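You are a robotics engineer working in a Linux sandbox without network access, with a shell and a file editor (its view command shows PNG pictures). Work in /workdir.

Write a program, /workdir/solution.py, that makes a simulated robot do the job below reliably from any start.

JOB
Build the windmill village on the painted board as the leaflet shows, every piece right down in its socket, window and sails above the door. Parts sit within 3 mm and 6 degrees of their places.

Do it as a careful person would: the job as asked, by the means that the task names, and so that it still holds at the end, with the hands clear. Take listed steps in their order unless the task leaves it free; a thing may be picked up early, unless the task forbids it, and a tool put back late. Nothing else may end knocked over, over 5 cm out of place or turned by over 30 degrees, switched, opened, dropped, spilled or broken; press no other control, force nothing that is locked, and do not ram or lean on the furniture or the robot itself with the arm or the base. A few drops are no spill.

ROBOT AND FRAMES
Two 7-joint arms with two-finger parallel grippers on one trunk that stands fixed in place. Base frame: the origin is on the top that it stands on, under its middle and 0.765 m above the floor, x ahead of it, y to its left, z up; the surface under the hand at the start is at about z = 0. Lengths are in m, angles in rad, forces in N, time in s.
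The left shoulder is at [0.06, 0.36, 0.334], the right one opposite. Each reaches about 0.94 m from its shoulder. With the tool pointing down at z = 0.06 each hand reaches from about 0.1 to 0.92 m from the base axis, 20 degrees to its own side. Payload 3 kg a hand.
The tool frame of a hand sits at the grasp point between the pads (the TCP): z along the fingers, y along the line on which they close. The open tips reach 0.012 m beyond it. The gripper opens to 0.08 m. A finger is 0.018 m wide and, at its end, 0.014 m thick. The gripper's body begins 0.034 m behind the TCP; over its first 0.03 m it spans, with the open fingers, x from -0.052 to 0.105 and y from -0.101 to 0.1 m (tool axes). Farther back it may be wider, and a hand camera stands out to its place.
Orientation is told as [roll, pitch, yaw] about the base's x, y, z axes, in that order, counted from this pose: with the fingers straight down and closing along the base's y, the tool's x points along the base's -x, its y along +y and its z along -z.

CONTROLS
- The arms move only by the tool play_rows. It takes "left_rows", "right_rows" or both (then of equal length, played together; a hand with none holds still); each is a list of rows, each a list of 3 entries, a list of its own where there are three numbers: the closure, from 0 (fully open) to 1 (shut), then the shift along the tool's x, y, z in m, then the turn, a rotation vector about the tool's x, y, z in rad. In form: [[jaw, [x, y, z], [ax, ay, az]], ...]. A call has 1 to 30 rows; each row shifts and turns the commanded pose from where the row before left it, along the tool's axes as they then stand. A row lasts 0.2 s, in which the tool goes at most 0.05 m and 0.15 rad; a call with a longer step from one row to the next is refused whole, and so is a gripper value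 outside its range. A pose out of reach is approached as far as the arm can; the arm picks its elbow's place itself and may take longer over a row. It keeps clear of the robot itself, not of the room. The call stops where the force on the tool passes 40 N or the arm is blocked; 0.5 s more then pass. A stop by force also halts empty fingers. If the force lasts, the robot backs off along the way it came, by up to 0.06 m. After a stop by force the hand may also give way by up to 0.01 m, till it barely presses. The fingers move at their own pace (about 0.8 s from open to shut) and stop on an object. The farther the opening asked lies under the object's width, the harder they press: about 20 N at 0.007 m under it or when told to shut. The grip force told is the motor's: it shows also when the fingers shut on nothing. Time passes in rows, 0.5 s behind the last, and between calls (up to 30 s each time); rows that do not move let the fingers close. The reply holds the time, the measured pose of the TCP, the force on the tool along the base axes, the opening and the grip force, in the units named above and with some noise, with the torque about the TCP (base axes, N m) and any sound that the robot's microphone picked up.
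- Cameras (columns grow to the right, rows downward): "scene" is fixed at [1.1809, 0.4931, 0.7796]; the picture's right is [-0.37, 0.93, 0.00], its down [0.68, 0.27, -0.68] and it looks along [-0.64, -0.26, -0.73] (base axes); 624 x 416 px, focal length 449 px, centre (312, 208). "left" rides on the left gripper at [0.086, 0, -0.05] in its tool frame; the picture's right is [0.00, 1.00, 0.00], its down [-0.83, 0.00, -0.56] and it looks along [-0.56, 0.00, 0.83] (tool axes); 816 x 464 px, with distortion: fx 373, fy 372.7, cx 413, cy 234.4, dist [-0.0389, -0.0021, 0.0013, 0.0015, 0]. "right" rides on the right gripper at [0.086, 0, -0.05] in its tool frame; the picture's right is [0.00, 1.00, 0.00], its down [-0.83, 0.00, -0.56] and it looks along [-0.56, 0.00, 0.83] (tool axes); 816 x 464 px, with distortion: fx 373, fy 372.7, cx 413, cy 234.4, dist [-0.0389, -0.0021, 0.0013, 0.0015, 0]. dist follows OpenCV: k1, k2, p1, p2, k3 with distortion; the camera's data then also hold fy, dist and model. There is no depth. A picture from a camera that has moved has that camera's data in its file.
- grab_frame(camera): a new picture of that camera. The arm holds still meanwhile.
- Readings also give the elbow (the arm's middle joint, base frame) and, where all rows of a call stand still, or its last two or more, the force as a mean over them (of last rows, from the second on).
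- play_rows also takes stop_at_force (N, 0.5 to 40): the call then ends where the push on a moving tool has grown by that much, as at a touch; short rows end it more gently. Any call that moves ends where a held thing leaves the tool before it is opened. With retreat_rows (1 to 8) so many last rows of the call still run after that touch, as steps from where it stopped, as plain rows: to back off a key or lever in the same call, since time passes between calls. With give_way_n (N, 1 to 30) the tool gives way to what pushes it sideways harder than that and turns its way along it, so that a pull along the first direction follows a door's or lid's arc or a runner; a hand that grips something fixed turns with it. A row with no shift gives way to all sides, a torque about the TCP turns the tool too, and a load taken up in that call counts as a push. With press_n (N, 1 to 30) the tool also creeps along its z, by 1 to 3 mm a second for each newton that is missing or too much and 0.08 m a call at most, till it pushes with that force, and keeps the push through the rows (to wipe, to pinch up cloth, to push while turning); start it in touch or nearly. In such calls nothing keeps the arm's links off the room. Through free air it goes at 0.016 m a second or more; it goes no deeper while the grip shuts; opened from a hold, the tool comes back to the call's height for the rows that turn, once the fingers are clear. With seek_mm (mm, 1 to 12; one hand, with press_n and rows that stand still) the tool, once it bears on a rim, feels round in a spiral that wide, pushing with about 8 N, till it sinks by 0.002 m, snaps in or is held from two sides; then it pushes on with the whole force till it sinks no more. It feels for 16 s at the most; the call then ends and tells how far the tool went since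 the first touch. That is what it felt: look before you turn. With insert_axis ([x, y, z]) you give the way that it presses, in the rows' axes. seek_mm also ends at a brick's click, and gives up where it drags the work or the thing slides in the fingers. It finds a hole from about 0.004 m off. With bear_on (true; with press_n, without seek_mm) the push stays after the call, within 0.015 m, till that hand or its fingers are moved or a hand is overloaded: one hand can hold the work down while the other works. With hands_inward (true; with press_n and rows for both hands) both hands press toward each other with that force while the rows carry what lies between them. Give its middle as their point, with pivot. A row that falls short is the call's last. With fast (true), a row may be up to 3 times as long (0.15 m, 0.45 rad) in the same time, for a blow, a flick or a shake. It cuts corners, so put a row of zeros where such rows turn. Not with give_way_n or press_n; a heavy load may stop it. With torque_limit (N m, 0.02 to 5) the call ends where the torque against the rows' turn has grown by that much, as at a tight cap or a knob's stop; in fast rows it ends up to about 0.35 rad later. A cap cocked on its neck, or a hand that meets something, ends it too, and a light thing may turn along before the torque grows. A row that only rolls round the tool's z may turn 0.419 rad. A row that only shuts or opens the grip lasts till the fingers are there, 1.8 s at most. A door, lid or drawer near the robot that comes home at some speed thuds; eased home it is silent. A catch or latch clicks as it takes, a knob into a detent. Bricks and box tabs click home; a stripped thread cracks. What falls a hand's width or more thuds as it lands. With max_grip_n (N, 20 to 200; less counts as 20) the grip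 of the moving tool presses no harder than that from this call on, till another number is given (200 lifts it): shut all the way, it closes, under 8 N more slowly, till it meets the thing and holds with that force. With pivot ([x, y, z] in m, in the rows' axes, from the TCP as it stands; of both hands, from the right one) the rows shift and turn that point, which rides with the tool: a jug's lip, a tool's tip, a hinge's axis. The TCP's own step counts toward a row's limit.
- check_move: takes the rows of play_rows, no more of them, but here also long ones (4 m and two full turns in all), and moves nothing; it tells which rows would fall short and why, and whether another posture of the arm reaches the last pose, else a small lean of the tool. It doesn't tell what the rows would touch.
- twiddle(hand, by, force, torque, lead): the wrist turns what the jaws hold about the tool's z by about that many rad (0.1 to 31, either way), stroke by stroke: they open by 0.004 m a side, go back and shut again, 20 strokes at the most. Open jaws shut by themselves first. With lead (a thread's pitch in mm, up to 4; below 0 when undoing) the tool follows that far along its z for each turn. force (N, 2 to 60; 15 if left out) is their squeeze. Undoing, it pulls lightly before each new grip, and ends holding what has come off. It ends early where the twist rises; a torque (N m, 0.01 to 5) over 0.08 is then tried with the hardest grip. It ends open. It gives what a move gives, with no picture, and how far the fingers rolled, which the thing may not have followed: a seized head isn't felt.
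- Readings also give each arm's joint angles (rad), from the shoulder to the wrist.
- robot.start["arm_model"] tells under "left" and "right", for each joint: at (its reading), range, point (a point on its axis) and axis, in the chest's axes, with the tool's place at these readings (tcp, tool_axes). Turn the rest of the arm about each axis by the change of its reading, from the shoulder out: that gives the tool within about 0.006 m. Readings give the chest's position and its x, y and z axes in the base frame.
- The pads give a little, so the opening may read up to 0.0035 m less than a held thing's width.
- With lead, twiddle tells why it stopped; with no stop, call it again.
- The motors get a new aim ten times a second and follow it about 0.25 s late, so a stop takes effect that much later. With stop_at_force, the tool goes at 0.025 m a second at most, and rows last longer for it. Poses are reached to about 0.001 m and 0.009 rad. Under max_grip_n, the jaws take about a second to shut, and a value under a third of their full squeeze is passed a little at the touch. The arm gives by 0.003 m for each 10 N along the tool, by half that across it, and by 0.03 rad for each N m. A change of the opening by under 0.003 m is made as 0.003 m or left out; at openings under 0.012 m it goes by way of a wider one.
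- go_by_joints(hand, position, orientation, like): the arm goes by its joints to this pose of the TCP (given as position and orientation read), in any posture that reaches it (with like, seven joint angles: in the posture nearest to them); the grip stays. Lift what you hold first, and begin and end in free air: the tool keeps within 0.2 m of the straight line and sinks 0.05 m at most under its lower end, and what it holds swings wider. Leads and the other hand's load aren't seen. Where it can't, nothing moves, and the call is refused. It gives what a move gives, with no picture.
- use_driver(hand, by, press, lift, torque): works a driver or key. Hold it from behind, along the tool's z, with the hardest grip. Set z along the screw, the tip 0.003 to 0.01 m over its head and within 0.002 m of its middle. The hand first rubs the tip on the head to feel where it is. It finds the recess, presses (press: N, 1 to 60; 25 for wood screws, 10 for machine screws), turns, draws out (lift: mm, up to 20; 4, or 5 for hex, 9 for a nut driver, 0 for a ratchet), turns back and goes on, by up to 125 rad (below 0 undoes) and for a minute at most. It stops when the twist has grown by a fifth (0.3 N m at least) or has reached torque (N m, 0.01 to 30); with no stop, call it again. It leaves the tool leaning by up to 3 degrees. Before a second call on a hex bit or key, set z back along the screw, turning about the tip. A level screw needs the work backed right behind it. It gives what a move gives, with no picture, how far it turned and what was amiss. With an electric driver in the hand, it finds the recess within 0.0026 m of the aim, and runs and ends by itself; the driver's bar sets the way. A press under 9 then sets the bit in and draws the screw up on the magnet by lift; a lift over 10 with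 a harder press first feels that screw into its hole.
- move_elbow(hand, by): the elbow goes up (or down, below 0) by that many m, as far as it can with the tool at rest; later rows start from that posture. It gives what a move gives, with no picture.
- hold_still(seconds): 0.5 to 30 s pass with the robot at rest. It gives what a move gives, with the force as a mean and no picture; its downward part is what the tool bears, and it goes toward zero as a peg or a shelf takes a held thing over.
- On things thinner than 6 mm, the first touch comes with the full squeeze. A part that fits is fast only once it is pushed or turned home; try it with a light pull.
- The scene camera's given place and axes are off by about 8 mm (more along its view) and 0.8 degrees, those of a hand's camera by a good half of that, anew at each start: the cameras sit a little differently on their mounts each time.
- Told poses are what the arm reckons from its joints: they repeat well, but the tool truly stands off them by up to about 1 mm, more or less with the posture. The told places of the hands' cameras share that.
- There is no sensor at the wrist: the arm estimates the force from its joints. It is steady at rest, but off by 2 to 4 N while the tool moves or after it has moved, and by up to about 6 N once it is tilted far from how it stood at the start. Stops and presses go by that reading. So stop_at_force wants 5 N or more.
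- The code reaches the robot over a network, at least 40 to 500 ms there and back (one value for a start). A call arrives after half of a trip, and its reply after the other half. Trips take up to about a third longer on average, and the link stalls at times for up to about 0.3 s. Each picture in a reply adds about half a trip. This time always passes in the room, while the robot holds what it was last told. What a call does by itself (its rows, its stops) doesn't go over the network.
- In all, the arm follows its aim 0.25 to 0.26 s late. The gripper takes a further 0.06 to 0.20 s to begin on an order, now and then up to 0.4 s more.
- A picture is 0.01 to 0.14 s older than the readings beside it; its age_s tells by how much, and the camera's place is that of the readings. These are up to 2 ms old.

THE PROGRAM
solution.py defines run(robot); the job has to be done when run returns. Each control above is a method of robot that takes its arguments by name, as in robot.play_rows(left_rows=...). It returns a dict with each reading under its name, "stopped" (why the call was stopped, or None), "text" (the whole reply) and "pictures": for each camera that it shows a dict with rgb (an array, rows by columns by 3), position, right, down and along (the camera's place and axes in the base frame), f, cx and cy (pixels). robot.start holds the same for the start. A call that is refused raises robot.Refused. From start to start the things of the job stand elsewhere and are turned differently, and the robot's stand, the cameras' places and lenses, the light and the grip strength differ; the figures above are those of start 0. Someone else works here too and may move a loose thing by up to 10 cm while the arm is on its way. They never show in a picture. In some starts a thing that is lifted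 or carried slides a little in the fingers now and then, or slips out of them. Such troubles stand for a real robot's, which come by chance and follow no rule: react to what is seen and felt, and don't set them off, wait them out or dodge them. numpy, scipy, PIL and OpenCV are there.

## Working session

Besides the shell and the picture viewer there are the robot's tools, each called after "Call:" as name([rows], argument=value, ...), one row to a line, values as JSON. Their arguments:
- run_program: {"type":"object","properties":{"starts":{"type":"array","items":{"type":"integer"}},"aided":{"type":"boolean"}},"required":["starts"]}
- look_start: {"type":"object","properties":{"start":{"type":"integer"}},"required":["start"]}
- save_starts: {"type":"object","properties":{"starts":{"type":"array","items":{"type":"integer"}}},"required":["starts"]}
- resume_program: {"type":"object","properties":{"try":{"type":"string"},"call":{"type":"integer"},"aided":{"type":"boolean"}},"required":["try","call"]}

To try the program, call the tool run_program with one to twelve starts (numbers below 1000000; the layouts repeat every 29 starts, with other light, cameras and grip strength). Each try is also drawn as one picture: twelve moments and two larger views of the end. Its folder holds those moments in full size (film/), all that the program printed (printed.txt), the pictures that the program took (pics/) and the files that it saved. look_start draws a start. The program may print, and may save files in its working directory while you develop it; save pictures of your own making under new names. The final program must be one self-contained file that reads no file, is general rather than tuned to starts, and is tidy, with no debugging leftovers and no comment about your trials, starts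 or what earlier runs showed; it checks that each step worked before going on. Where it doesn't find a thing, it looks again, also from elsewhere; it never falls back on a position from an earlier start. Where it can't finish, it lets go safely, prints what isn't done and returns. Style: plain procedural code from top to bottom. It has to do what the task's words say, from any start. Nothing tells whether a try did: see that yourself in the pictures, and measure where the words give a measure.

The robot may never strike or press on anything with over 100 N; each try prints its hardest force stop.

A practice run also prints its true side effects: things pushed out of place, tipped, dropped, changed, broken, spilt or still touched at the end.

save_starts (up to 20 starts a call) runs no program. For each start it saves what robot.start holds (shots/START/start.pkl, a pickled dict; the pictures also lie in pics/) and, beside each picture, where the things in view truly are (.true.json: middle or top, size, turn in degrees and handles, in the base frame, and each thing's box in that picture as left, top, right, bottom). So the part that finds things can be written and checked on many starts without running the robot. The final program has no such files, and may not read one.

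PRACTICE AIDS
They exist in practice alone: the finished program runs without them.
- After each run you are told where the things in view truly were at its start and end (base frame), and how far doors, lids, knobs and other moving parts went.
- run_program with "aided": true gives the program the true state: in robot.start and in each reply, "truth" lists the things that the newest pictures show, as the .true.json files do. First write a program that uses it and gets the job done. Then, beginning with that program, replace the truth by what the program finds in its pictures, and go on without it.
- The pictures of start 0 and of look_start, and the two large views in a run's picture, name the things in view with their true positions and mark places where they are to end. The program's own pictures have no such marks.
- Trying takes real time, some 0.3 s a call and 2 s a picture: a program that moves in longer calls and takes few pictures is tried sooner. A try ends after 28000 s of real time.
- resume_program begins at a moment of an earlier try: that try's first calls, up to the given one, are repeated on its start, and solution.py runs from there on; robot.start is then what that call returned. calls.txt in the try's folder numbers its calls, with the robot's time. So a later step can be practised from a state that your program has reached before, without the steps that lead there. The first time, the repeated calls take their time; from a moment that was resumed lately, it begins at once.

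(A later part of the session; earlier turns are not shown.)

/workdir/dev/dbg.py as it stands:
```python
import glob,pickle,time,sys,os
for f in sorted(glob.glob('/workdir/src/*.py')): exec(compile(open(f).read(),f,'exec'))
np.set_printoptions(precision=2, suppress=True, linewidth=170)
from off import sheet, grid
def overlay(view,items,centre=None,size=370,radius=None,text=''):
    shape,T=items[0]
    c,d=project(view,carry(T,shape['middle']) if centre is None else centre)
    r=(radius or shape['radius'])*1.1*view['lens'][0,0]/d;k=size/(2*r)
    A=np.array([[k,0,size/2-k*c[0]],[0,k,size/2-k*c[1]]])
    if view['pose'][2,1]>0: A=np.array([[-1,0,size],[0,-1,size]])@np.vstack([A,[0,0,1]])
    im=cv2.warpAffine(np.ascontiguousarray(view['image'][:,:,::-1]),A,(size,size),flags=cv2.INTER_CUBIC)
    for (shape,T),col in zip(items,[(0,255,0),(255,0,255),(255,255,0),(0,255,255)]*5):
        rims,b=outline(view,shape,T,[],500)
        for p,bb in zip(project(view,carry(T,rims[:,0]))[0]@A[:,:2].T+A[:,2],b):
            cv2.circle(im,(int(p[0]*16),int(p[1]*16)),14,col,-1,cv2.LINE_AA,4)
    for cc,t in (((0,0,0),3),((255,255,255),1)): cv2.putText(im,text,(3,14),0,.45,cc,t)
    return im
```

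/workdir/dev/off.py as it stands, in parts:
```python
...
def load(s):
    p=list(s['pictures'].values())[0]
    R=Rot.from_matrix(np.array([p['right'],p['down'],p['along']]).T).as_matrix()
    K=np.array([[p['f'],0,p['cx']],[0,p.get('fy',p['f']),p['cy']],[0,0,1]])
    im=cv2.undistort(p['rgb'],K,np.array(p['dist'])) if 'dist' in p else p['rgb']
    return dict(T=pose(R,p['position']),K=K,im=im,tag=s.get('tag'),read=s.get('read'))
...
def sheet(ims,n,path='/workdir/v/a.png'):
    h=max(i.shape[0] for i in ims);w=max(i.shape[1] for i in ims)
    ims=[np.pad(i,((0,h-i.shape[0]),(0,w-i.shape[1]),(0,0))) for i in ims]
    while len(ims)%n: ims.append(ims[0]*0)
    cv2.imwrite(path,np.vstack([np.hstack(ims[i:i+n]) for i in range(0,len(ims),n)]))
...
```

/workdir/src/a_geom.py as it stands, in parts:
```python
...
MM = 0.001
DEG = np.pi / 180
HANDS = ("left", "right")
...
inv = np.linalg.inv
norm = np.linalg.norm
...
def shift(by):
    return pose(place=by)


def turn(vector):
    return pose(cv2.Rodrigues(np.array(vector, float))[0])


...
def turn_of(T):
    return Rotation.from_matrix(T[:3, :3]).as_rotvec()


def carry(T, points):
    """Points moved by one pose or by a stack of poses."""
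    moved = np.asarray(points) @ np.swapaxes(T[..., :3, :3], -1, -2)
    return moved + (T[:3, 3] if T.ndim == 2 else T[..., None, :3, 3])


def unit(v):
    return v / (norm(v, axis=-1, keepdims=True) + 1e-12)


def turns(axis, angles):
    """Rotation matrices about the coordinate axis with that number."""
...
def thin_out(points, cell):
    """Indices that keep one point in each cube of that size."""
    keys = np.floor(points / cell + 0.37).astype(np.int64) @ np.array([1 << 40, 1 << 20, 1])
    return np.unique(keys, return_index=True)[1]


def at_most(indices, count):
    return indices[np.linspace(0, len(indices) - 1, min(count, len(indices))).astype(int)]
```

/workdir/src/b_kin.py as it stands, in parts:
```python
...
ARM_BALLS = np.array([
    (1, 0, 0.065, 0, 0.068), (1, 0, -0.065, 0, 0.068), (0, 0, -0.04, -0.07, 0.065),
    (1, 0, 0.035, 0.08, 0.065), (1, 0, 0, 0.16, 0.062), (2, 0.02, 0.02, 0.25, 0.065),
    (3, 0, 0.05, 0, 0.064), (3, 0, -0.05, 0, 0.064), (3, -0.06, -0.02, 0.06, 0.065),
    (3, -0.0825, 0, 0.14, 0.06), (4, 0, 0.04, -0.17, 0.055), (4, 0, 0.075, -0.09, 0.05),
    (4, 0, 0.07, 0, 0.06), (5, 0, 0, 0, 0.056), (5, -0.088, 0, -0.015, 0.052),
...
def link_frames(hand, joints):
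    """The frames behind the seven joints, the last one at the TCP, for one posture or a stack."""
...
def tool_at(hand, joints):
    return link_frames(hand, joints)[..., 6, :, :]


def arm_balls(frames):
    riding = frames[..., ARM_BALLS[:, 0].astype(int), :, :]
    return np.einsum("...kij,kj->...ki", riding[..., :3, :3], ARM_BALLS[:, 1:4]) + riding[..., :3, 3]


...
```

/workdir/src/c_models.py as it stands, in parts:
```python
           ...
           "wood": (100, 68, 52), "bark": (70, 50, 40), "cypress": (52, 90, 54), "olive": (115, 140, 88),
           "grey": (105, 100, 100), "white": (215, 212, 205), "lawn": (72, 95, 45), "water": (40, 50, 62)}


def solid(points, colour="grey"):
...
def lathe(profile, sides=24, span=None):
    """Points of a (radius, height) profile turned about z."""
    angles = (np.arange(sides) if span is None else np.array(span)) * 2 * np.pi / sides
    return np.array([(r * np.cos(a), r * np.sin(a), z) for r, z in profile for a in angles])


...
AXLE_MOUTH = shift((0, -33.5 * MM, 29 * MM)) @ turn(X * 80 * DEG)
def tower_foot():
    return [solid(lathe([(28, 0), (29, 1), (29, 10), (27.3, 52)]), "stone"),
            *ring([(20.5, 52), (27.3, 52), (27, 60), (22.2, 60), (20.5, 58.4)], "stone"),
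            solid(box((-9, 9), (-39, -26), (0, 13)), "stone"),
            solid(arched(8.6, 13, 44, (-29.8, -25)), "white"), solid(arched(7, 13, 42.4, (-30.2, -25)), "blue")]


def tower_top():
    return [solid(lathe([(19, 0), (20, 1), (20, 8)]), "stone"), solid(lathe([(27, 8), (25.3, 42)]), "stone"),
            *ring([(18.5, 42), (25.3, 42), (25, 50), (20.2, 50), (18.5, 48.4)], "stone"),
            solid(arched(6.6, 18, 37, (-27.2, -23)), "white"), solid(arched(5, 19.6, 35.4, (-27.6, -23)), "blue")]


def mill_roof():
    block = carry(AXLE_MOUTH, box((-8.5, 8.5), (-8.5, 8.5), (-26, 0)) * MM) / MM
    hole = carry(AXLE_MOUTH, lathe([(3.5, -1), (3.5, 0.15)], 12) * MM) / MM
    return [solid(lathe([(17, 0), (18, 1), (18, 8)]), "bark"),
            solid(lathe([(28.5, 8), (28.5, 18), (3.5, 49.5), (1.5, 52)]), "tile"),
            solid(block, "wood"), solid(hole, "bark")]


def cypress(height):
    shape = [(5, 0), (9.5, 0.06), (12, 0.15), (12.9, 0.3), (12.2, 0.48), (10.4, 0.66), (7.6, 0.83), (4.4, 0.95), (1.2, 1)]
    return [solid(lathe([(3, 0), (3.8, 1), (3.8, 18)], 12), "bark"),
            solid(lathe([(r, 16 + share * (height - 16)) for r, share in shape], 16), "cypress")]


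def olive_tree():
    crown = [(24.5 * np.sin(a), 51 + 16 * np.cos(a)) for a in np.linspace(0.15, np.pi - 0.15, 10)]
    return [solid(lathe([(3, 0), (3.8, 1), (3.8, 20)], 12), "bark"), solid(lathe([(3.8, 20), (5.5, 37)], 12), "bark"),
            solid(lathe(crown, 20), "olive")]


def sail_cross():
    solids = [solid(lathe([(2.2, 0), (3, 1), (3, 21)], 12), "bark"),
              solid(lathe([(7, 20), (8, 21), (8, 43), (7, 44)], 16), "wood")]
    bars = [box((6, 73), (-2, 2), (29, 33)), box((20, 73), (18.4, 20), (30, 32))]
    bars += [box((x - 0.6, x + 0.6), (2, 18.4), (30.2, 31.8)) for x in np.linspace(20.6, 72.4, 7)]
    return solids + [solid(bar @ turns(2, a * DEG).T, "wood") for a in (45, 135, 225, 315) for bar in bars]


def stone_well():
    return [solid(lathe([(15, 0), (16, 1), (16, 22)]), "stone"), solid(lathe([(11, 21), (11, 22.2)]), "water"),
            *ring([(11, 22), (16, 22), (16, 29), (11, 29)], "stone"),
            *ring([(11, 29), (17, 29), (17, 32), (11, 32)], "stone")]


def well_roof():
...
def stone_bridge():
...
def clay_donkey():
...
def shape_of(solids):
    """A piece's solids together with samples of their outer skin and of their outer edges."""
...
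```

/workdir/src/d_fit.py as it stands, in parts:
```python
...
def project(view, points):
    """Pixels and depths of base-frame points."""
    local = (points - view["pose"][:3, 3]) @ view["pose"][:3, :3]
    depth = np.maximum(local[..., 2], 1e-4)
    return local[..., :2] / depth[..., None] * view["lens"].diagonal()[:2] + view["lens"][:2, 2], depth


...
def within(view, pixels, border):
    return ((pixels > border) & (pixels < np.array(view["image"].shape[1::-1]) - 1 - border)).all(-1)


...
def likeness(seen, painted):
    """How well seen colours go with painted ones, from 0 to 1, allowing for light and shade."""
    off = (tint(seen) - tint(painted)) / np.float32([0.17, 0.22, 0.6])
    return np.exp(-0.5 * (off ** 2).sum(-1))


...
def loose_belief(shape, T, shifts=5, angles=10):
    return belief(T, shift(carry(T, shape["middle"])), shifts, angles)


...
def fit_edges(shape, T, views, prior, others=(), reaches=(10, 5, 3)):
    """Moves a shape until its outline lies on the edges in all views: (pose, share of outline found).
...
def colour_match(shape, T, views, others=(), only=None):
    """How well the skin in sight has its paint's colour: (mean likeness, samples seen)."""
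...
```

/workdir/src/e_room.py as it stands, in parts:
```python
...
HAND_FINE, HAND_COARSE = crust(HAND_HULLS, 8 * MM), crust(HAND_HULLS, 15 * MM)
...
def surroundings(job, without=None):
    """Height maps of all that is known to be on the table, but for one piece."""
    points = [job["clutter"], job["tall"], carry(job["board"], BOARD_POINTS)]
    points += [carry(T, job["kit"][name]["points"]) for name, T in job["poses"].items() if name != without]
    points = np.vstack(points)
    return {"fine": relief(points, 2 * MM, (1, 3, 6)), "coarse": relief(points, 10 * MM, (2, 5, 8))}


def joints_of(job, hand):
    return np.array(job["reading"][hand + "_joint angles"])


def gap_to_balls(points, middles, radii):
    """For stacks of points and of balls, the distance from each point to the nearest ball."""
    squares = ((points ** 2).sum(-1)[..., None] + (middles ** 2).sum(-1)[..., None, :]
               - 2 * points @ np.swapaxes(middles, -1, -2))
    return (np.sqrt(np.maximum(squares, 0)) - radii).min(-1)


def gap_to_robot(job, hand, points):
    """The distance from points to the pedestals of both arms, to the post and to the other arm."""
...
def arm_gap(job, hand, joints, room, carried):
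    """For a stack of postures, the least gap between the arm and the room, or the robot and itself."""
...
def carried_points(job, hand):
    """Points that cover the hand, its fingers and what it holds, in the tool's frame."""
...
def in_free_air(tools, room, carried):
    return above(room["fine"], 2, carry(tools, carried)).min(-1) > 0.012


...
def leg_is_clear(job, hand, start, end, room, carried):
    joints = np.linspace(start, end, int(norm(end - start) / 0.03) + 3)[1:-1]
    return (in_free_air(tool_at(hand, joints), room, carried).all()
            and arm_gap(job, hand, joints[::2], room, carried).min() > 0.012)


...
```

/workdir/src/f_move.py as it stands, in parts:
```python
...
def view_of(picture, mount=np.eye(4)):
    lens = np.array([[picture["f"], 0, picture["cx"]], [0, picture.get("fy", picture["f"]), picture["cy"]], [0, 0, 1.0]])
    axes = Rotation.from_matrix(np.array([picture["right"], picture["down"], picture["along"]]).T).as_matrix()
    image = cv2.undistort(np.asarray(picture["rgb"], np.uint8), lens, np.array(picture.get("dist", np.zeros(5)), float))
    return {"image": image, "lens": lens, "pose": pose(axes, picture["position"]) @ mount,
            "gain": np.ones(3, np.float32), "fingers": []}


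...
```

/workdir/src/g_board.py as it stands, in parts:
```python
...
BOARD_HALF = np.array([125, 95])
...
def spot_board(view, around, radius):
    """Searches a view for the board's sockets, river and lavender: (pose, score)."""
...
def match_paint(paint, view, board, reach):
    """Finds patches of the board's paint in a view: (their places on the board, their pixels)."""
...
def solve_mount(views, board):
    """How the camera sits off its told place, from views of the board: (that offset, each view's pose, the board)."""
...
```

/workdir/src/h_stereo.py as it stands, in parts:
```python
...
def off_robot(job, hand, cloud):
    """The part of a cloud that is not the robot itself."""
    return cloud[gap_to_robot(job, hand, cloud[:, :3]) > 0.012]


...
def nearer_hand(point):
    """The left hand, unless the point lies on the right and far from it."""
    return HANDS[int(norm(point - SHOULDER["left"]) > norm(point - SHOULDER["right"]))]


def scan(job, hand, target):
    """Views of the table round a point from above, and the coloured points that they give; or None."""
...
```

```bash
cd /workdir/dev && cat > t2.py <<'E'
from dbg import *
job,scans=pickle.load(open('../runs/008_start7/scan.pkl','rb'))
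print(job['reading']['left_joint angles'],job['reading']['left_position'],job['aim']['left'])
tall=job['tall']
im=np.zeros((700,700,3),np.uint8)
o=np.argsort(tall[:,2])
cm=cv2.applyColorMap(np.arange(256,dtype=np.uint8)[None],cv2.COLORMAP_JET)[0]
for p in tall[o]:
    cv2.circle(im,(int(350-p[1]*400),int(600-p[0]*400)),1,cm[int(min(255,p[2]/.7*255))].tolist(),-1)
for h in HANDS:
    for b,r in zip(arm_balls(link_frames(h,joints_of(job,h))),ARM_BALLS[:,4]): cv2.circle(im,(int(350-b[1]*400),int(600-b[0]*400)),int(r*400),(255,255,255),1)
cv2.imwrite('../v/a.png',im)
room=surroundings(job)
q=joints_of(job,'left')
print(arm_gap(job,'left',q[None],room,HAND_COARSE),in_free_air(tool_at('left',q[None]),room,carried_points(job,'left')))
E
python3 t2.py; ls ../runs/008_start7/pics | head -40
```

```text
[0.576, 0.59, 0.173, 1.089, 0.037, 1.99, -2.875] [0.5129, -0.0442, 0.3728] [[ 0.76 -0.47 -0.45  0.51]
 [-0.4  -0.88  0.24 -0.04]
 [-0.51 -0.   -0.86  0.37]
 [ 0.    0.    0.    1.  ]]
[-0.06] [ True]
000_left.json
000_left.png
000_right.json
000_right.png
000_scene.json
000_scene.png
007_left.json
007_left.png
010_left.json
010_left.png
014_left.json
014_left.png
017_left.json
017_left.png
021_left.json
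021_left.png
025_left.json
025_left.png
028_left.json
028_left.png
032_left.json
032_left.png
035_left.json
035_left.png
039_left.json
039_left.png
046_right.json
046_right.png
050_right.json
050_right.png
054_right.json
054_right.png
058_right.json
058_right.png
062_right.json
062_right.png
065_right.json
065_right.png
069_right.json
069_right.png
```

View /workdir/v/a.png

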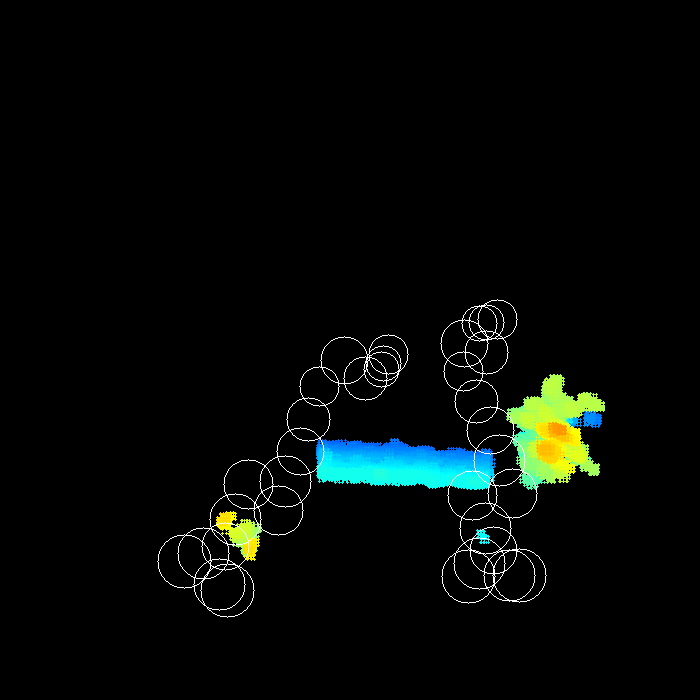

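```bash
cd /workdir/dev && cat >> dbg.py <<'E'
import json
def loadpic(path,mount=np.eye(4)):
    p=json.load(open(path[:-4]+'.json')); p['rgb']=cv2.imread(path)[:,:,::-1]
    return view_of(p,mount)
def truth_of(start):
    out={}
    for f in glob.glob(f'/workdir/shots/{start}/pics/*.true.json'):
        for t in json.load(open(f))['things']: out[t['name']]=t
    return out
E
cat > t3.py <<'E'
from dbg import *
fs=sorted(glob.glob('../runs/008_start17/pics/*left.png'))[11:18]
print(open(fs[0][:-4]+'.json').read()[:600])
views=[loadpic(f) for f in fs]
for v in views: print(v['pose'][:3,3],v['pose'][:3,2],v['pose'][:3,0])
sheet([cv2.resize(v['image'][:,:,::-1],None,fx=.4,fy=.4) for v in views],4)
board,score=spot_board(views[0],(.554,.181),.27)
t=time.time();m,vs,b=solve_mount(views,board);print(time.time()-t,np.r_[m[:3,3],turn_of(m)]*1000,b[:3,3]*1000)
for v,w in zip(views,vs):
    d=inv(v['pose']@m)@w['pose'];print(np.r_[d[:3,3],turn_of(d)]*1000)
print(truth_of(17)['painted village board'])
E
python3 t3.py
```

```text
{"position": [0.5921, 0.2252, 0.2472], "right": [0.9359, 0.2294, -0.2671], "down": [0.2765, -0.9485, 0.1544], "along": [-0.2181, -0.2184, -0.9512], "f": 373.0, "cx": 413.0, "cy": 234.4, "fy": 372.7, "dist": [-0.0389, -0.0021, 0.0013, 0.0015, 0], "model": "radial", "age_s": 0.033}
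[0.59 0.23 0.25] [-0.22 -0.22 -0.95] [ 0.94  0.23 -0.27]
[0.68 0.17 0.22] [-0.57  0.   -0.82] [ 0.41 -0.87 -0.29]
[0.54 0.04 0.22] [-0.    0.57 -0.82] [-0.86 -0.41 -0.29]
[0.54 0.31 0.22] [-0.   -0.57 -0.82] [-0.87  0.41 -0.28]
[0.54 0.31 0.22] [ 0.   -0.57 -0.82] [-0.5  -0.71  0.5 ]
[0.68 0.17 0.22] [-0.57 -0.   -0.82] [-0.82  0.    0.57]
[0.81 0.37 0.32] [ 0. -0. -1.] [-0.86 -0.5  -0.  ]
0.7035970687866211 [-2.21  3.67 -3.16 -1.45  3.64  0.67] [554.   183.5   19.39]
[ 0.16  0.16 -0.01  1.68 -1.37 -0.33]
[-0.04 -0.4   0.17 -0.11 -0.32  0.25]
[ 0.06  0.06 -0.5   1.33  0.1   0.37]
[ 0.   -0.23 -0.08 -0.14  2.16  0.09]
[ 0.06  0.11  0.03 -2.35 -0.97 -0.01]
[-0.24  0.04  0.19 -0.02  0.79 -0.27]
[-0.01  0.27  0.2  -0.4  -0.32 -0.1 ]
{'name': 'painted village board', 'centre': [0.554, 0.181, 0.01], 'size': [0.25, 0.19, 0.019], 'yaw': -180.0, 'tilt': 0, 'foot_top_z': [0.0, 0.019], 'box': [7, 94, 237, 284]}
```

View /workdir/v/a.png

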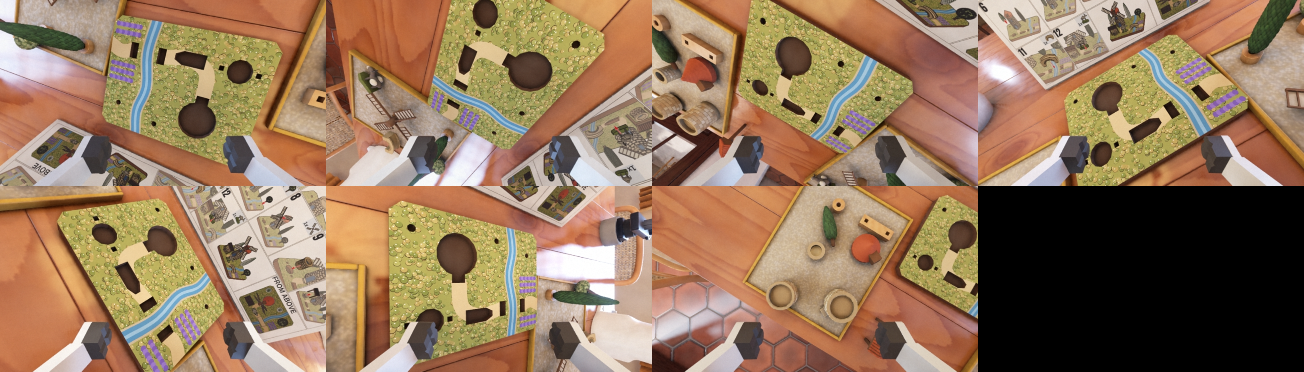

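```bash
cd /workdir && python3 - <<'E'
import re
p='src/h_stereo.py';s=open(p).read()
s=s.replace('''    return cloud[gap_to_robot(job, hand, cloud[:, :3]) > 0.012]
''','''    own = gap_to_balls(cloud[:, :3], arm_balls(link_frames(hand, joints_of(job, hand))), ARM_BALLS[:, 4])
    return cloud[(gap_to_robot(job, hand, cloud[:, :3]) > 0.008) & (own > 0.06)]
''')
s=s.replace('''    """The left hand, unless the point lies on the right and far from it."""\n''','')
open(p,'w').write(s)
p='src/e_room.py';s=open(p).read()
s=s.replace('''    joints = np.linspace(start, end, int(norm(end - start) / 0.03) + 3)[1:-1]
    return (in_free_air(tool_at(hand, joints), room, carried).all()
            and arm_gap(job, hand, joints[::2], room, carried).min() > 0.012)
''','''    """Whether a straight line of joints keeps its distance, or at least comes no nearer than it begins."""
    joints = np.linspace(start, end, int(norm(end - start) / 0.03) + 3)
    for every in (8, 1):
        if not in_free_air(tool_at(hand, joints[1:-1:every]), room, carried).all():
            return False
        gaps = arm_gap(job, hand, joints[::2 * every], room, carried)
        if gaps.min() < min(0.012, gaps[0] - 0.002):
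            return False
    return True
''')
open(p,'w').write(s)
E
cd dev && cat >> dbg.py <<'E'
def topmap(cloud,px=.0012,zmax=.09,lo=None,hi=None):
    lo=cloud[:,:2].min(0) if lo is None else np.array(lo); hi=cloud[:,:2].max(0) if hi is None else np.array(hi)
    w,h=((hi-lo)/px).astype(int)+2
    a=np.zeros((h,w,3),np.uint8);b=a.copy()
    c=cloud[((cloud[:,:2]>lo)&(cloud[:,:2]<hi)).all(1)];c=c[np.argsort(c[:,2])]
    cm=cv2.applyColorMap(np.arange(256,dtype=np.uint8)[None],cv2.COLORMAP_TURBO)[0]
    u=((c[:,0]-lo[0])/px).astype(int);v=((hi[1]-c[:,1])/px).astype(int)
    for du,dv in ((1,1),(0,1),(1,0),(0,0)):
        if c.shape[1]>3: a[v+dv,u+du]=np.clip(c[:,5:2:-1],0,255)
        b[v+dv,u+du]=cm[np.clip((c[:,2]+.005)/zmax*255,0,255).astype(int)]
    return a,b
E
cat > t4.py <<'E'
from dbg import *
job,scans=pickle.load(open('../runs/008_start17/scan.pkl','rb'))
cloud=np.vstack([c for v,c in scans]);print(len(cloud))
sheet(list(topmap(cloud,.0008,lo=(.05,.05),hi=(1.0,.55))),1)
for n,t in truth_of(17).items(): print(n,t['centre'],t['size'],t['yaw'],t['tilt'],t['foot_top_z'])
E
python3 t4.py
```

```text
368625
painted village board [0.554, 0.181, 0.01] [0.25, 0.19, 0.019] -180.0 0 [0.0, 0.019]
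mill tower foot [0.752, 0.396, 0.038] [0.058, 0.068, 0.06] 153.0 0 [0.008, 0.068]
mill tower top [0.854, 0.43, 0.033] [0.055, 0.055, 0.05] 158.0 0 [0.008, 0.058]
well roof [0.656, 0.405, 0.036] [0.058, 0.03, 0.071] 91.0 0 [0.0, 0.071]
mill roof [0.755, 0.269, 0.034] [0.057, 0.064, 0.052] -120.0 0 [0.008, 0.06]
sail cross [0.35, 0.332, 0.03] [0.134, 0.134, 0.044] -178.0 0 [0.008, 0.052]
tall cypress [0.366, 0.213, 0.07] [0.027, 0.026, 0.125] -175.0 7 [0.006, 0.135]
stone well [0.841, 0.324, 0.024] [0.034, 0.034, 0.032] 137.0 0 [0.008, 0.04]
stone bridge [0.219, 0.346, 0.023] [0.06, 0.024, 0.031] -164.0 90 [0.008, 0.038]
little olive tree [0.245, 0.208, 0.041] [0.05, 0.05, 0.067] 106.0 154 [-0.001, 0.083]
clay donkey [0.418, 0.403, 0.019] [0.052, 0.023, 0.058] 46.0 88 [0.006, 0.032]
short cypress [0.844, 0.264, 0.02] [0.027, 0.026, 0.085] 40.0 95 [0.004, 0.037]
windmill leaflet [0.515, -0.065, 0.133] [0.42, 0.193, 0.265] 177.0 0 [0.0, 0.265]
village piece tray [0.314, 0.328, 0.014] [0.24, 0.3, 0.028] 174.0 0 [0.0, 0.028]
flower bunch [0.926, -0.019, 0.254] [0.321, 0.229, 0.497] 90.0 0 [0.006, 0.503]
```

View /workdir/v/a.png

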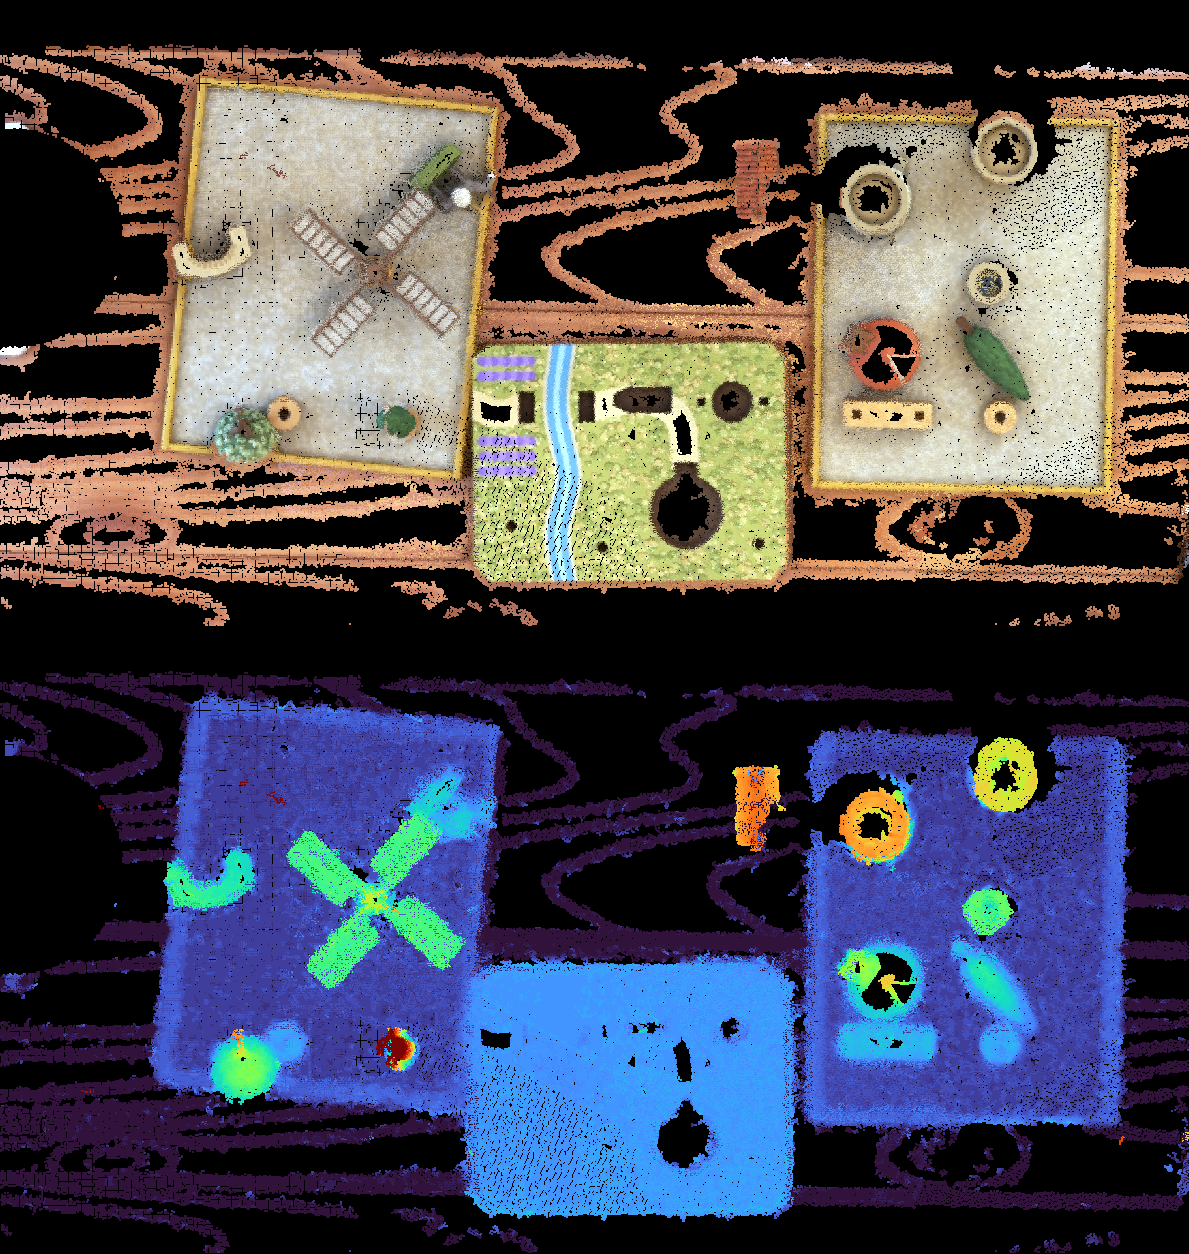

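```bash
cd /workdir && cat > src/c_pieces.py <<'E'
def round_pinches(*rings):
    """Pinches (middle, closing direction, width, cost) all round a piece, from (height, width, cost)."""
    return [((0, 0, z), turns(2, a * DEG) @ X, width, cost) for z, width, cost in rings for a in range(0, 180, 15)]


def piece(solids, on, seat, depth, alike, pinches, mark=None):
    """A piece, what it stands on, its socket's mouth and depth, and in how many turns it looks alike."""
    shape = shape_of(solids)
    mouth = seat if np.ndim(seat) == 2 else shift(np.array(seat) * MM)
    bulk = np.array([ConvexHull(body["corners"]).volume for body in solids])
    centre = bulk @ np.array([body["corners"].mean(0) for body in solids]) / bulk.sum()
    shape.update(on=on, seat=mouth @ shift(-Z * depth * MM), depth=depth * MM, alike=alike, pinches=pinches, mark=mark,
                 centre=centre, hull=shape["corners"][ConvexHull(shape["corners"]).vertices])
    return shape


def build_kit():
    """The pieces in the leaflet's order."""
    return {
        "tower foot": piece(tower_foot(), None, (-45, 40, 0), 10, 1, round_pinches((47, 55, 0)), "blue"),
        "tower top": piece(tower_top(), "tower foot", (0, 0, 60), 8, 1, round_pinches((39, 52, 0)), "blue"),
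        "mill roof": piece(mill_roof(), "tower top", (0, 0, 50), 8, 1, round_pinches((13, 57, 0)), "wood"),
        "tall cypress": piece(cypress(125), None, (22, 68, 0), 14, ROUND,
                              round_pinches((56, 26, 0), (72, 24, 0.2), (92, 20, 0.4))),
        "short cypress": piece(cypress(85), None, (-103, 66, 0), 14, ROUND, round_pinches((40, 26, 0), (52, 24, 0.2))),
        "olive tree": piece(olive_tree(), None, (95, 50, 0), 14, ROUND, round_pinches((51, 49, 0), (9, 8, 1))),
        "sail cross": piece(sail_cross(), "mill roof", AXLE_MOUTH, 19, 4, round_pinches((40, 16, 0), (9, 6, 1))),
        "stone well": piece(stone_well(), None, (-83, -48, 0), 10, ROUND, round_pinches((26, 34, 0))),
        "well roof": piece(well_roof(), None, (-83, -48, 0), 10, 2, [((0, 0, 62), X, 58, 0), ((0, 0, 59), Y, 32, 1.5)]),
        "stone bridge": piece(stone_bridge(), None, (58, -45, 0), 10, 2, [((0, 0, 25), Y, 24, 0), ((0, 0, 17), X, 60, 1)]),
        "donkey": piece(clay_donkey(), None, (-11, -50, 0), 10, 1,
                        [((-4, 0, 38), Y, 23, 0), ((4.7, 0, 39), X, 48.5, 1.5), ((0, 0, 6), X, 46, 1)])}


E
python3 - <<'E'
p='/workdir/src/c_models.py';s=open(p).read()
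s=s.replace('''"water": (40, 50, 62)}
''','''"water": (40, 50, 62)}
ROUND = 24
''')
open(p,'w').write(s)
E
cat > src/i_find.py <<'E'
# ---------------------------------------------------------------- finding the pieces in coloured points

def sphere(count):
    z, around = np.linspace(-1, 1, 2 * count + 1)[1::2], np.arange(count) * np.pi * (3 - np.sqrt(5))
    return np.c_[np.sqrt(1 - z * z) * np.cos(around), np.sqrt(1 - z * z) * np.sin(around), z]


def turned_up(up):
    """The least turn that makes a direction point up."""
    return turn(unit(np.cross(up + 1e-7 * X, Z)) * np.arccos(np.clip(up[2], -1, 1)))


def centre_height(shape, ups):
    return ((shape["centre"] - shape["hull"]) @ ups.T).max(0)


def comes_to_rest(shape, up):
    """The direction in a piece that ends pointing up when it is let go on the table."""
    ups = np.vstack([sphere(3000), np.eye(3), -np.eye(3)])
    while True:
        near = np.vstack([up, ups[ups @ up > np.cos(9 * DEG)]])
        heights = centre_height(shape, near)
        if heights.min() > heights[0] - 0.1 * MM:
            return up
        up = near[heights.argmin()]


def attitudes(shape):
    """Directions in a piece that may point up, the likely ones first, leaving out those that look alike."""
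    kept = []
    spins = turns(2, np.arange(shape["alike"]) * 2 * np.pi / shape["alike"])
    for k, up in enumerate([Z] + [comes_to_rest(shape, up) for up in sphere(30)] + list(sphere(150))):
        if all((spins @ up @ other).max() < np.cos((12 if k <= 30 else 22) * DEG) for other in kept):
            kept.append(up)
    return kept


def top_skin(shape, T):
    """Samples of what shows of a piece from above, and points just outside its plan, in the piece's frame."""
    points = carry(T, shape["points"])
    order = np.argsort(-points[:, 2])
    top = order[thin_out(points[order] * (1, 1, 0), 3 * MM)]
    beside = (points[top, None] + lathe([(7 * MM, 0)], 8)).reshape(-1, 3)
    beside = beside[cKDTree(points[top, :2]).query(beside[:, :2])[0] > 6.5 * MM]
    return at_most(top, 70), carry(inv(T), at_most(beside, 30))


def plan_of(cloud):
    """A cloud as seen from above: in each cell its top's colour and the span of the tops round about."""
    corner = cloud[:, :2].min(0) - 0.02
    cloud = cloud[np.argsort(cloud[:, 2])]
    cells = ((cloud[:, :2] - corner) / (2 * MM)).astype(int)
    grid = np.full((*(cells.max(0) + 10), 4), -1, np.float32)
    grid[tuple(cells.T)] = cloud[:, 2:]
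    around = np.ones((3, 3), np.uint8)
    return {"corner": corner, "high": cv2.dilate(grid[..., 0], around), "colour": np.maximum(grid[..., 1:], 0),
            "low": cv2.erode(np.where(grid[..., 0] > -1, grid[..., 0], np.float32(1)), around)}


def plan_match(plan, paints, paint, points, beside):
    """For stacks of samples on a piece and beside it, how well the plan bears them out."""
    def cells(places):
        found = ((places[..., :2] - plan["corner"]) * (0.5 / MM)).astype(np.int32)
        return tuple(np.clip(found[..., k], 0, plan["high"].shape[k] - 1) for k in (0, 1))

    at, z = cells(points), points[..., 2]
    off = np.maximum(z - plan["high"][at], plan["low"][at] - z)
    fits = np.clip(1.1 - off / (7 * MM), -0.5, 1)
    fits = np.where(plan["high"][at] > -1, np.minimum(fits, fits * (0.25 + 0.75 * paints[(*at, paint)])), 0.25)
    at = cells(beside)
    goes_on = (plan["low"][at] > np.maximum(beside[..., 2] - 5 * MM, 21 * MM)) * (0.3 + 0.7 * paints.max(2)[at])
    return fits.mean(-1) - 0.7 * goes_on.mean(-1)


def candidates(shape, cloud, plan, chance):
    """The poses at which a piece best explains a part of the cloud, with their scores."""
    palette, paint = np.unique(shape["colours"], axis=0, return_inverse=True)
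    paints = np.dstack([cv2.dilate(likeness(plan["colour"], colour) ** 0.5, np.ones((2, 2))) for colour in palette])
    raised = cloud[cloud[:, 2] > 14 * MM]
    raised = raised[thin_out(raised[:, :3], 4 * MM)]
    suits = likeness(raised[:, None, 3:], palette) > 0.1
    spins = turns(2, np.arange(0, 2 * np.pi, 10 * MM / shape["radius"]))
    found = []
    for up in attitudes(shape):
        lying = turned_up(up)
        top, beside = top_skin(shape, lying)
        samples = np.vstack([shape["points"][top], beside])
        heights = shape["points"][top] @ up - (shape["hull"] @ up).min()

        def match(poses):
            return plan_match(plan, paints, paint[top], *np.split(carry(poses, samples), [len(top)], axis=1))

        poses = []
        for k in at_most(np.argsort(-heights)[2:len(top) // 2], 3):
            floor = raised[:, 2] - heights[k]
            anchors = at_most(raised[suits[:, paint[top[k]]] & (floor > -5 * MM) & (floor < 23 * MM), :3], 300)
            stack = np.tile(np.eye(4), (len(anchors), len(spins), 1, 1))
            stack[..., :3, :3] = spins @ lying[:3, :3]
            stack[..., :3, 3] = anchors[:, None] - stack[..., :3, :3] @ samples[k]
            poses.append(stack.reshape(-1, 4, 4))
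        poses = np.vstack(poses)
        scores = match(poses)
        for _ in range(3):
            if not len(scores) or scores.max() < 0.25:
                break
            T = poses[scores.argmax()]
            scores[norm(carry(poses, shape["middle"][None])[:, 0] - carry(T, shape["middle"]), axis=1) < 0.02] = -1
            for spread in (1, 0.6, 0.3):
                nudges = np.tile(np.eye(4), (80, 1, 1))
                nudges[1:, :3, :3] = Rotation.from_rotvec(chance.normal(0, spread * 3 * MM / shape["radius"], (79, 3))).as_matrix()
                nudges[1:, :3, 3] = chance.normal(0, spread * 2 * MM, (79, 3))
                tries = T @ shift(shape["middle"]) @ nudges @ shift(-shape["middle"])
                T = tries[match(tries).argmax()]
            found.append((match(T[None])[0], T))
    return sorted(found, key=lambda entry: -entry[0])


E
cd dev && cat >> dbg.py <<'E'
TRUE={"tower foot":"mill tower foot","tower top":"mill tower top","olive tree":"little olive tree","donkey":"clay donkey"}
def vs_truth(shape,T,t):
    return np.r_[(carry(T,shape['middle'])-t['centre'])*1000,np.arccos(np.clip(T[2,2],-1,1))/DEG-t['tilt'],(np.arctan2(T[1,0],T[0,0])/DEG-t['yaw']+180)%360-180].round(1)
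E
cat > t5.py <<'E'
from dbg import *
job,scans=pickle.load(open('../runs/008_start17/scan.pkl','rb'))
cloud=np.vstack([c for v,c in scans]);tr=truth_of(17)
t=time.time();kit=build_kit();print(time.time()-t)
loc=carry(inv(job['board']),cloud[:,:3])
plan=plan_of(cloud)
off=cloud[~((abs(loc[:,:2])<BOARD_HALF*MM+.004).all(1)&(loc[:,2]<.005))]
for n,sh in kit.items():
    t=time.time();c=candidates(sh,off,plan,job['chance'])
    print(n,len(attitudes(sh)),len(c),round(time.time()-t,1))
    for s,T in c[:4]:
        p=carry(T,sh['middle'])
        vs=[v for vv,_ in scans for v in vv[1:] if within(v,project(v,p)[0],25)]
        vs=sorted(vs,key=lambda v:norm(v['pose'][:3,3]-p))[:4]
        T2,e=fit_edges(sh,T,vs,loose_belief(sh,T,3,8),reaches=(6,4,3))
        print('   %.2f'%s,vs_truth(sh,T,tr[TRUE.get(n,n)]),'edge %.2f col %.2f'%(e,colour_match(sh,T2,vs)[0]),vs_truth(sh,T2,tr[TRUE.get(n,n)]))
E
python3 t5.py
```

```text
0.5670647621154785
tower foot 45 80 9.0
   0.74 [   0.5   -8.4   -8.4    2.5 -129.6] edge 0.73 col 0.73 [   0.1   -9.4   -6.9    1.1 -121.5]
   0.74 [ -2.4  -6.8  -9.7 177.6  30.1] edge 0.80 col 0.74 [ -1.4  -9.2 -10.3 176.5  31.3]
   0.70 [ 102.1   28.2  -16.5    1.3 -150.4] edge 0.73 col 0.74 [ 102.5   27.6  -19.7    3.7 -148.2]
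   0.62 [-12.8   2.7  -9.  176.7 -90. ] edge 0.49 col 0.64 [-14.9   3.7 -12.4 175.4 -91.1]
tower top 49 107 8.7
   0.67 [  0.6  -1.   -6.5 170.6 130.6] edge 0.76 col 0.77 [ -0.2  -0.1  -1.4 174.2 128.6]
   0.65 [-102.7  -40.3    1.9    1.5   17.5] edge 0.63 col 0.75 [-102.3  -40.4   13.5    2.1   15.5]
   0.64 [-102.1  -40.7    3.3   97.4  170.7] edge 0.57 col 0.74 [-103.   -40.3    3.2   97.7  163.9]
   0.62 [-102.   -40.     1.7   97.   -97.1] edge 0.59 col 0.76 [-100.2  -39.2    9.1   92.2 -123.5]
mill roof 46 76 6.5
   0.62 [-1.8 -2.  -7.7  2.5 -7. ] edge 0.94 col 0.65 [-0.2 -0.9 -6.3  0.7 -0.2]
   0.60 [  0.5  -3.3  -7.   12.3 -14. ] edge 0.89 col 0.64 [-0.3 -1.5 -5.3  3.6 -2. ]
   0.49 [ -1.8   6.9 -16.7 107.2 135.7] edge 0.39 col 0.44 [  0.4   7.2 -16.2 105.7 139.9]
   0.48 [ -1.9  -6.1  -7.8  19.9 -30.3] edge 0.70 col 0.62 [ -1.8  -3.9  -2.6  19.  -29. ]
tall cypress 8 6 0.8
   0.73 [ -3.5   2.   -8.2  -5.  -39.3] edge 0.89 col 0.43 [ -1.1   0.1  -6.7  -0.2 -34.5]
   0.72 [  -0.9   -0.6   -7.   168.2 -176.7] edge 0.63 col 0.39 [  -2.1    0.   -10.7  169.3 -166.6]
   0.63 [487.5  39.3 -60.9  91.8 175.9] edge 0.50 col 0.34 [487.5  38.  -60.9  99.2 158.1]
   0.52 [470.   62.3 -60.6  90.4   1.9] edge 0.59 col 0.29 [469.8  61.8 -60.6  87.6  14. ]
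short cypress 8 11 0.8
   0.83 [  -0.4    0.8   -5.9   -1.6 -162.7] edge 0.86 col 0.50 [  -0.2   -0.6   -5.3   -1.  -160.3]
   0.75 [  4.1  -6.   -6.9 -15.5  97.8] edge 0.68 col 0.39 [  1.3  -2.2  -5.  -17.3 111.1]
   0.74 [  -5.8    8.2   -7.5   -8.9 -153.2] edge 0.67 col 0.47 [  -4.     4.6   -4.3   -6.5 -169.2]
   0.66 [-477.1  -50.6   47.   -92.6  -66.7] edge 0.67 col 0.40 [-478.7  -50.7   47.7  -94.   -67.4]
olive tree 9 19 1.4
   0.78 [ -1.    2.7  -7.   -4.3 137.7] edge 0.80 col 0.53 [ -1.4   1.3  -6.2  -6.  139.7]
   0.75 [  -0.4    1.5   -8.6   -9.1 -163.4] edge 0.80 col 0.48 [  -1.4    1.2   -6.9   -5.9 -163.1]
   0.67 [   4.8   -9.3   -2.3   19.7 -162.5] edge 0.67 col 0.45 [   3.3   -8.5   -8.5   20.7 -160. ]
   0.60 [  5.  -20.1  -5.    5.4 -35.4] edge 0.65 col 0.41 [  4.  -16.8  -7.4   0.8 -33.7]
sail cross 16 4 2.2
   0.79 [ 0.7 -0.  -7.9  0.5  0.2] edge 0.79 col 0.39 [-1.2  0.  -6.2  0.2 -0. ]
   0.62 [   1.2   -1.7    8.7  179.  -162.5] edge 0.58 col 0.25 [  -0.6   -1.1   10.8  177.8 -161.3]
   0.53 [ 279.7 -119.3  -10.2  177.7   37. ] edge 0.52 col 0.25 [ 282.  -118.6  -11.3  172.2   37. ]
   0.49 [ 250.4 -119.3   -8.8  179.2  -52.9] edge 0.48 col 0.16 [ 250.7 -118.4   -9.   176.1  -54.4]
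stone well 8 24 1.2
   0.93 [ -0.8   1.4  -6.8 178.7 -69.9] edge 0.54 col 0.81 [ -2.5   2.9  -7.7 176.7 -75.7]
   0.92 [ -4.3  -3.   -6.5 173.6  39.2] edge 0.49 col 0.81 [ -5.   -1.2  -8.7 174.3  48.4]
   0.91 [-544.3   46.2   -7.6  174.   -64.8] edge 0.59 col 0.85 [-540.5   45.6   -7.6  170.9  -64.7]
   0.90 [ -1.4   0.1  -4.3  98.3 -99.9] edge 0.52 col 0.84 [ -1.2   0.4  -1.8  89.5 -68.9]
well roof 26 25 3.6
   0.69 [-1.   1.2 -5.8  4.4 -2.7] edge 0.85 col 0.62 [-0.1 -0.5 -6.5  0.2 -0.1]
   0.63 [ -4.2  -6.5  -0.1  94.4 156.7] edge 0.56 col 0.42 [ -3.6  -6.    2.3  91.6 168.2]
   0.61 [  7.8   0.1  -3.6  21.4 172.2] edge 0.65 col 0.56 [  6.6  -1.9  -4.1  17.3 179.3]
   0.56 [  -2.6   19.3   -4.9    5.  -177.5] edge 0.52 col 0.48 [  -0.9   20.2   -5.     5.3 -177.7]
stone bridge 26 64 3.2
   0.92 [ 548.9 -124.7  -17.9    2.7  -10.5] edge 0.55 col 0.83 [ 549.5 -122.9  -17.6    2.8  -16.7]
   0.88 [ -3.1   0.5  -6.9   0.5 170.7] edge 0.83 col 0.80 [  0.2  -1.2  -7.6   0.1 179.7]
   0.73 [534.1  25.2   4.5   2.2  44.1] edge 0.50 col 0.86 [534.5  25.4   2.8   2.2  44.8]
   0.71 [547.5  34.9   4.5   5.3 118.3] edge 0.56 col 0.86 [547.3  35.7   2.2   7.   91.1]
donkey 46 55 5.9
   0.78 [ 1.5 -0.8 -7.9  2.1 -0.5] edge 0.79 col 0.61 [-0.7 -0.5 -9.2 -1.4  0.6]
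   0.63 [ -7.9  -6.  -10.2   4.8 172.2] edge 0.62 col 0.55 [ -8.6  -7.6 -10.1   2.1 174.5]
   0.61 [-1.8  2.9 -8.3  8.4 13. ] edge 0.63 col 0.61 [ -0.9   0.2 -10.3   7.5   3.5]
   0.55 [ 429.9 -175.1  -12.8    6.3  -53.5] edge 0.55 col 0.34 [ 429.4 -176.   -10.8    7.4  -53.4]
```

```bash
cd /workdir/dev && cat > t6.py <<'E'
from dbg import *
for st in (17,7):
  job,scans=pickle.load(open(f'../runs/008_start{st}/scan.pkl','rb'))
  print({h:np.r_[m[:3,3],turn_of(m)]*1000 for h,m in job['mount'].items()})
  for views,c in scans:
    h,e=np.histogram(c[:,2]*1000,np.arange(-12,25,1.));pk=[e[i]+.5 for i in range(1,len(h)-1) if h[i]>=h[i-1] and h[i]>h[i+1] and h[i]>1500]
    print('scan',views[0]['pose'][:3,3],views[0]['pose'][:3,2],pk)
    for v in views:
        pl,px=match_paint(job['paint'],v,job['board'],14)
        if len(pl)>100:
            d=np.median(px-project(v,carry(job['board'],pl))[0],0)
            print('     ',carry(inv(views[0]['pose']),v['pose'][:3,3])*1000,turn_of(inv(views[0]['pose'])@v['pose'])*1000,len(pl),d)
E
python3 t6.py
```

```text
{'left': array([-2.11,  3.53,  4.57, -1.15,  3.66,  0.47])}
scan [0.81 0.37 0.32] [-0. -0. -1.] [np.float64(-9.5), np.float64(-7.5), np.float64(-5.5), np.float64(-1.5), np.float64(0.5), np.float64(2.5), np.float64(4.5), np.float64(6.5), np.float64(10.5), np.float64(12.5)]
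      [35.24 -0.36 -0.44] [ 0.19  0.15 -0.22] 235 [-8.77  0.03]
scan [0.81 0.21 0.32] [ 0.  0. -1.] [np.float64(-9.5), np.float64(-7.5), np.float64(-5.5), np.float64(-1.5), np.float64(0.5), np.float64(2.5), np.float64(4.5), np.float64(6.5), np.float64(12.5), np.float64(14.5)]
      [0. 0. 0.] [ 0.  0. -0.] 119 [-7.12 -3.57]
      [34.91 -0.83 -0.08] [-0.35 -0.11 -0.  ] 217 [-6.15 -4.04]
      [ 0.82 33.52  0.13] [-0.11 -0.36  0.81] 202 [-7.57 -2.62]
scan [0.54 0.37 0.32] [-0. -0. -1.] [np.float64(-7.5), np.float64(-5.5), np.float64(-3.5), np.float64(0.5), np.float64(2.5), np.float64(4.5), np.float64(6.5), np.float64(10.5), np.float64(12.5), np.float64(14.5)]
      [0. 0. 0.] [ 0.  0. -0.] 299 [2.27 5.36]
      [34.41 -0.01  0.29] [ 0.51 -0.3   0.36] 298 [3.02 5.1 ]
      [-0.43 34.44 -0.45] [-1.53  1.89 -0.  ] 201 [2.08 6.21]
      [-35.84  -0.89  -0.18] [-1.37  2.24  0.36] 301 [1.08 5.13]
      [ -0.21 -34.97  -0.25] [-1.36  1.11 -0.9 ] 381 [2.54 3.94]
scan [0.54 0.21 0.32] [-0.  0. -1.] [np.float64(-7.5), np.float64(-5.5), np.float64(-3.5), np.float64(-1.5), np.float64(0.5), np.float64(2.5), np.float64(4.5), np.float64(6.5), np.float64(8.5), np.float64(12.5), np.float64(14.5)]
      [0. 0. 0.] [-0.  0. -0.] 469 [0.42 0.62]
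      [33.45 -0.25  0.02] [ 0.02 -0.12 -0.  ] 462 [1.26 0.74]
      [-1.49 34.23 -0.1 ] [-0.87  2.39  1.25] 471 [0.14 1.66]
      [-36.24  -0.8    0.38] [-0.91  2.6   0.81] 473 [-0.59  0.74]
      [ -1.24 -34.76  -0.89] [ 4.24 -3.99  0.88] 465 [ 0.33 -0.15]
scan [0.25 0.37 0.32] [-0. -0. -1.] [np.float64(-9.5), np.float64(-7.5), np.float64(-5.5), np.float64(-1.5), np.float64(0.5), np.float64(2.5), np.float64(4.5)]
scan [0.25 0.21 0.32] [-0.  0. -1.] [np.float64(-9.5), np.float64(-7.5), np.float64(-5.5), np.float64(-3.5), np.float64(-1.5), np.float64(0.5), np.float64(2.5), np.float64(4.5)]
{'right': array([ 1.26,  2.87, -0.73, -0.94, -7.88,  5.95])}
scan [ 0.8  -0.45  0.32] [-0.  0. -1.] [np.float64(0.5), np.float64(2.5), np.float64(4.5), np.float64(6.5), np.float64(8.5), np.float64(10.5), np.float64(12.5), np.float64(14.5)]
scan [ 0.64 -0.45  0.32] [ 0. -0. -1.] [np.float64(-1.5), np.float64(0.5), np.float64(2.5), np.float64(4.5), np.float64(6.5), np.float64(8.5), np.float64(10.5), np.float64(12.5), np.float64(14.5), np.float64(19.5), np.float64(21.5)]
      [-0.  0. -0.] [ 0. -0. -0.] 227 [ 1.18 -0.34]
      [35.21  0.09  0.14] [ 0.05 -0.14  0.14] 260 [ 1.02 -0.28]
      [ 0.47 34.85  0.19] [ 0.01 -0.42  0.25] 277 [ 0.71 -0.59]
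      [-34.71   0.43   0.35] [-0.15 -0.22  0.25] 195 [ 1.19 -0.21]
      [ -0.12 -34.65   0.02] [ 0.2  -1.6  -1.84] 167 [ 0.96 -0.19]
scan [ 0.79 -0.18  0.32] [-0.  0. -1.] [np.float64(-1.5), np.float64(0.5), np.float64(2.5), np.float64(8.5), np.float64(10.5), np.float64(12.5), np.float64(17.5), np.float64(19.5), np.float64(21.5)]
      [0. 0. 0.] [ 0. -0. -0.] 467 [-0.28  0.27]
      [34.6  -0.    0.27] [ 0.1  0.3 -0.1] 465 [-0.16  0.01]
      [-0.3  34.7   0.54] [ 0.35 -0.   -0.25] 472 [-0.5  -0.21]
      [-34.7   -0.1    0.23] [ 0.1  0.6 -0.1] 468 [-0.02 -0.06]
      [ -0.29 -35.01   0.46] [-1.67  0.71 -5.29] 441 [0.06 0.15]
scan [ 0.69 -0.18  0.31] [-0.17 -0.   -0.98] [np.float64(-3.5), np.float64(-1.5), np.float64(0.5), np.float64(2.5), np.float64(4.5), np.float64(6.5), np.float64(8.5), np.float64(10.5), np.float64(12.5), np.float64(14.5), np.float64(16.5), np.float64(19.5), np.float64(21.5)]
      [ 0. -0.  0.] [-0.  0.  0.] 476 [ 0.06 -0.31]
      [34.83 -0.61  0.55] [ 0.14 -0.51 -0.12] 476 [-0.13 -0.26]
      [-0.09 34.6   0.09] [ 0.35 -0.02 -0.09] 467 [-0.09 -0.14]
      [17.5  -0.36  0.77] [-0.12 -0.21 -0.14] 477 [-0.02 -0.01]
      [-0.14 17.3   0.06] [ 0.03 -0.31 -0.21] 477 [-0.34 -0.23]
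```

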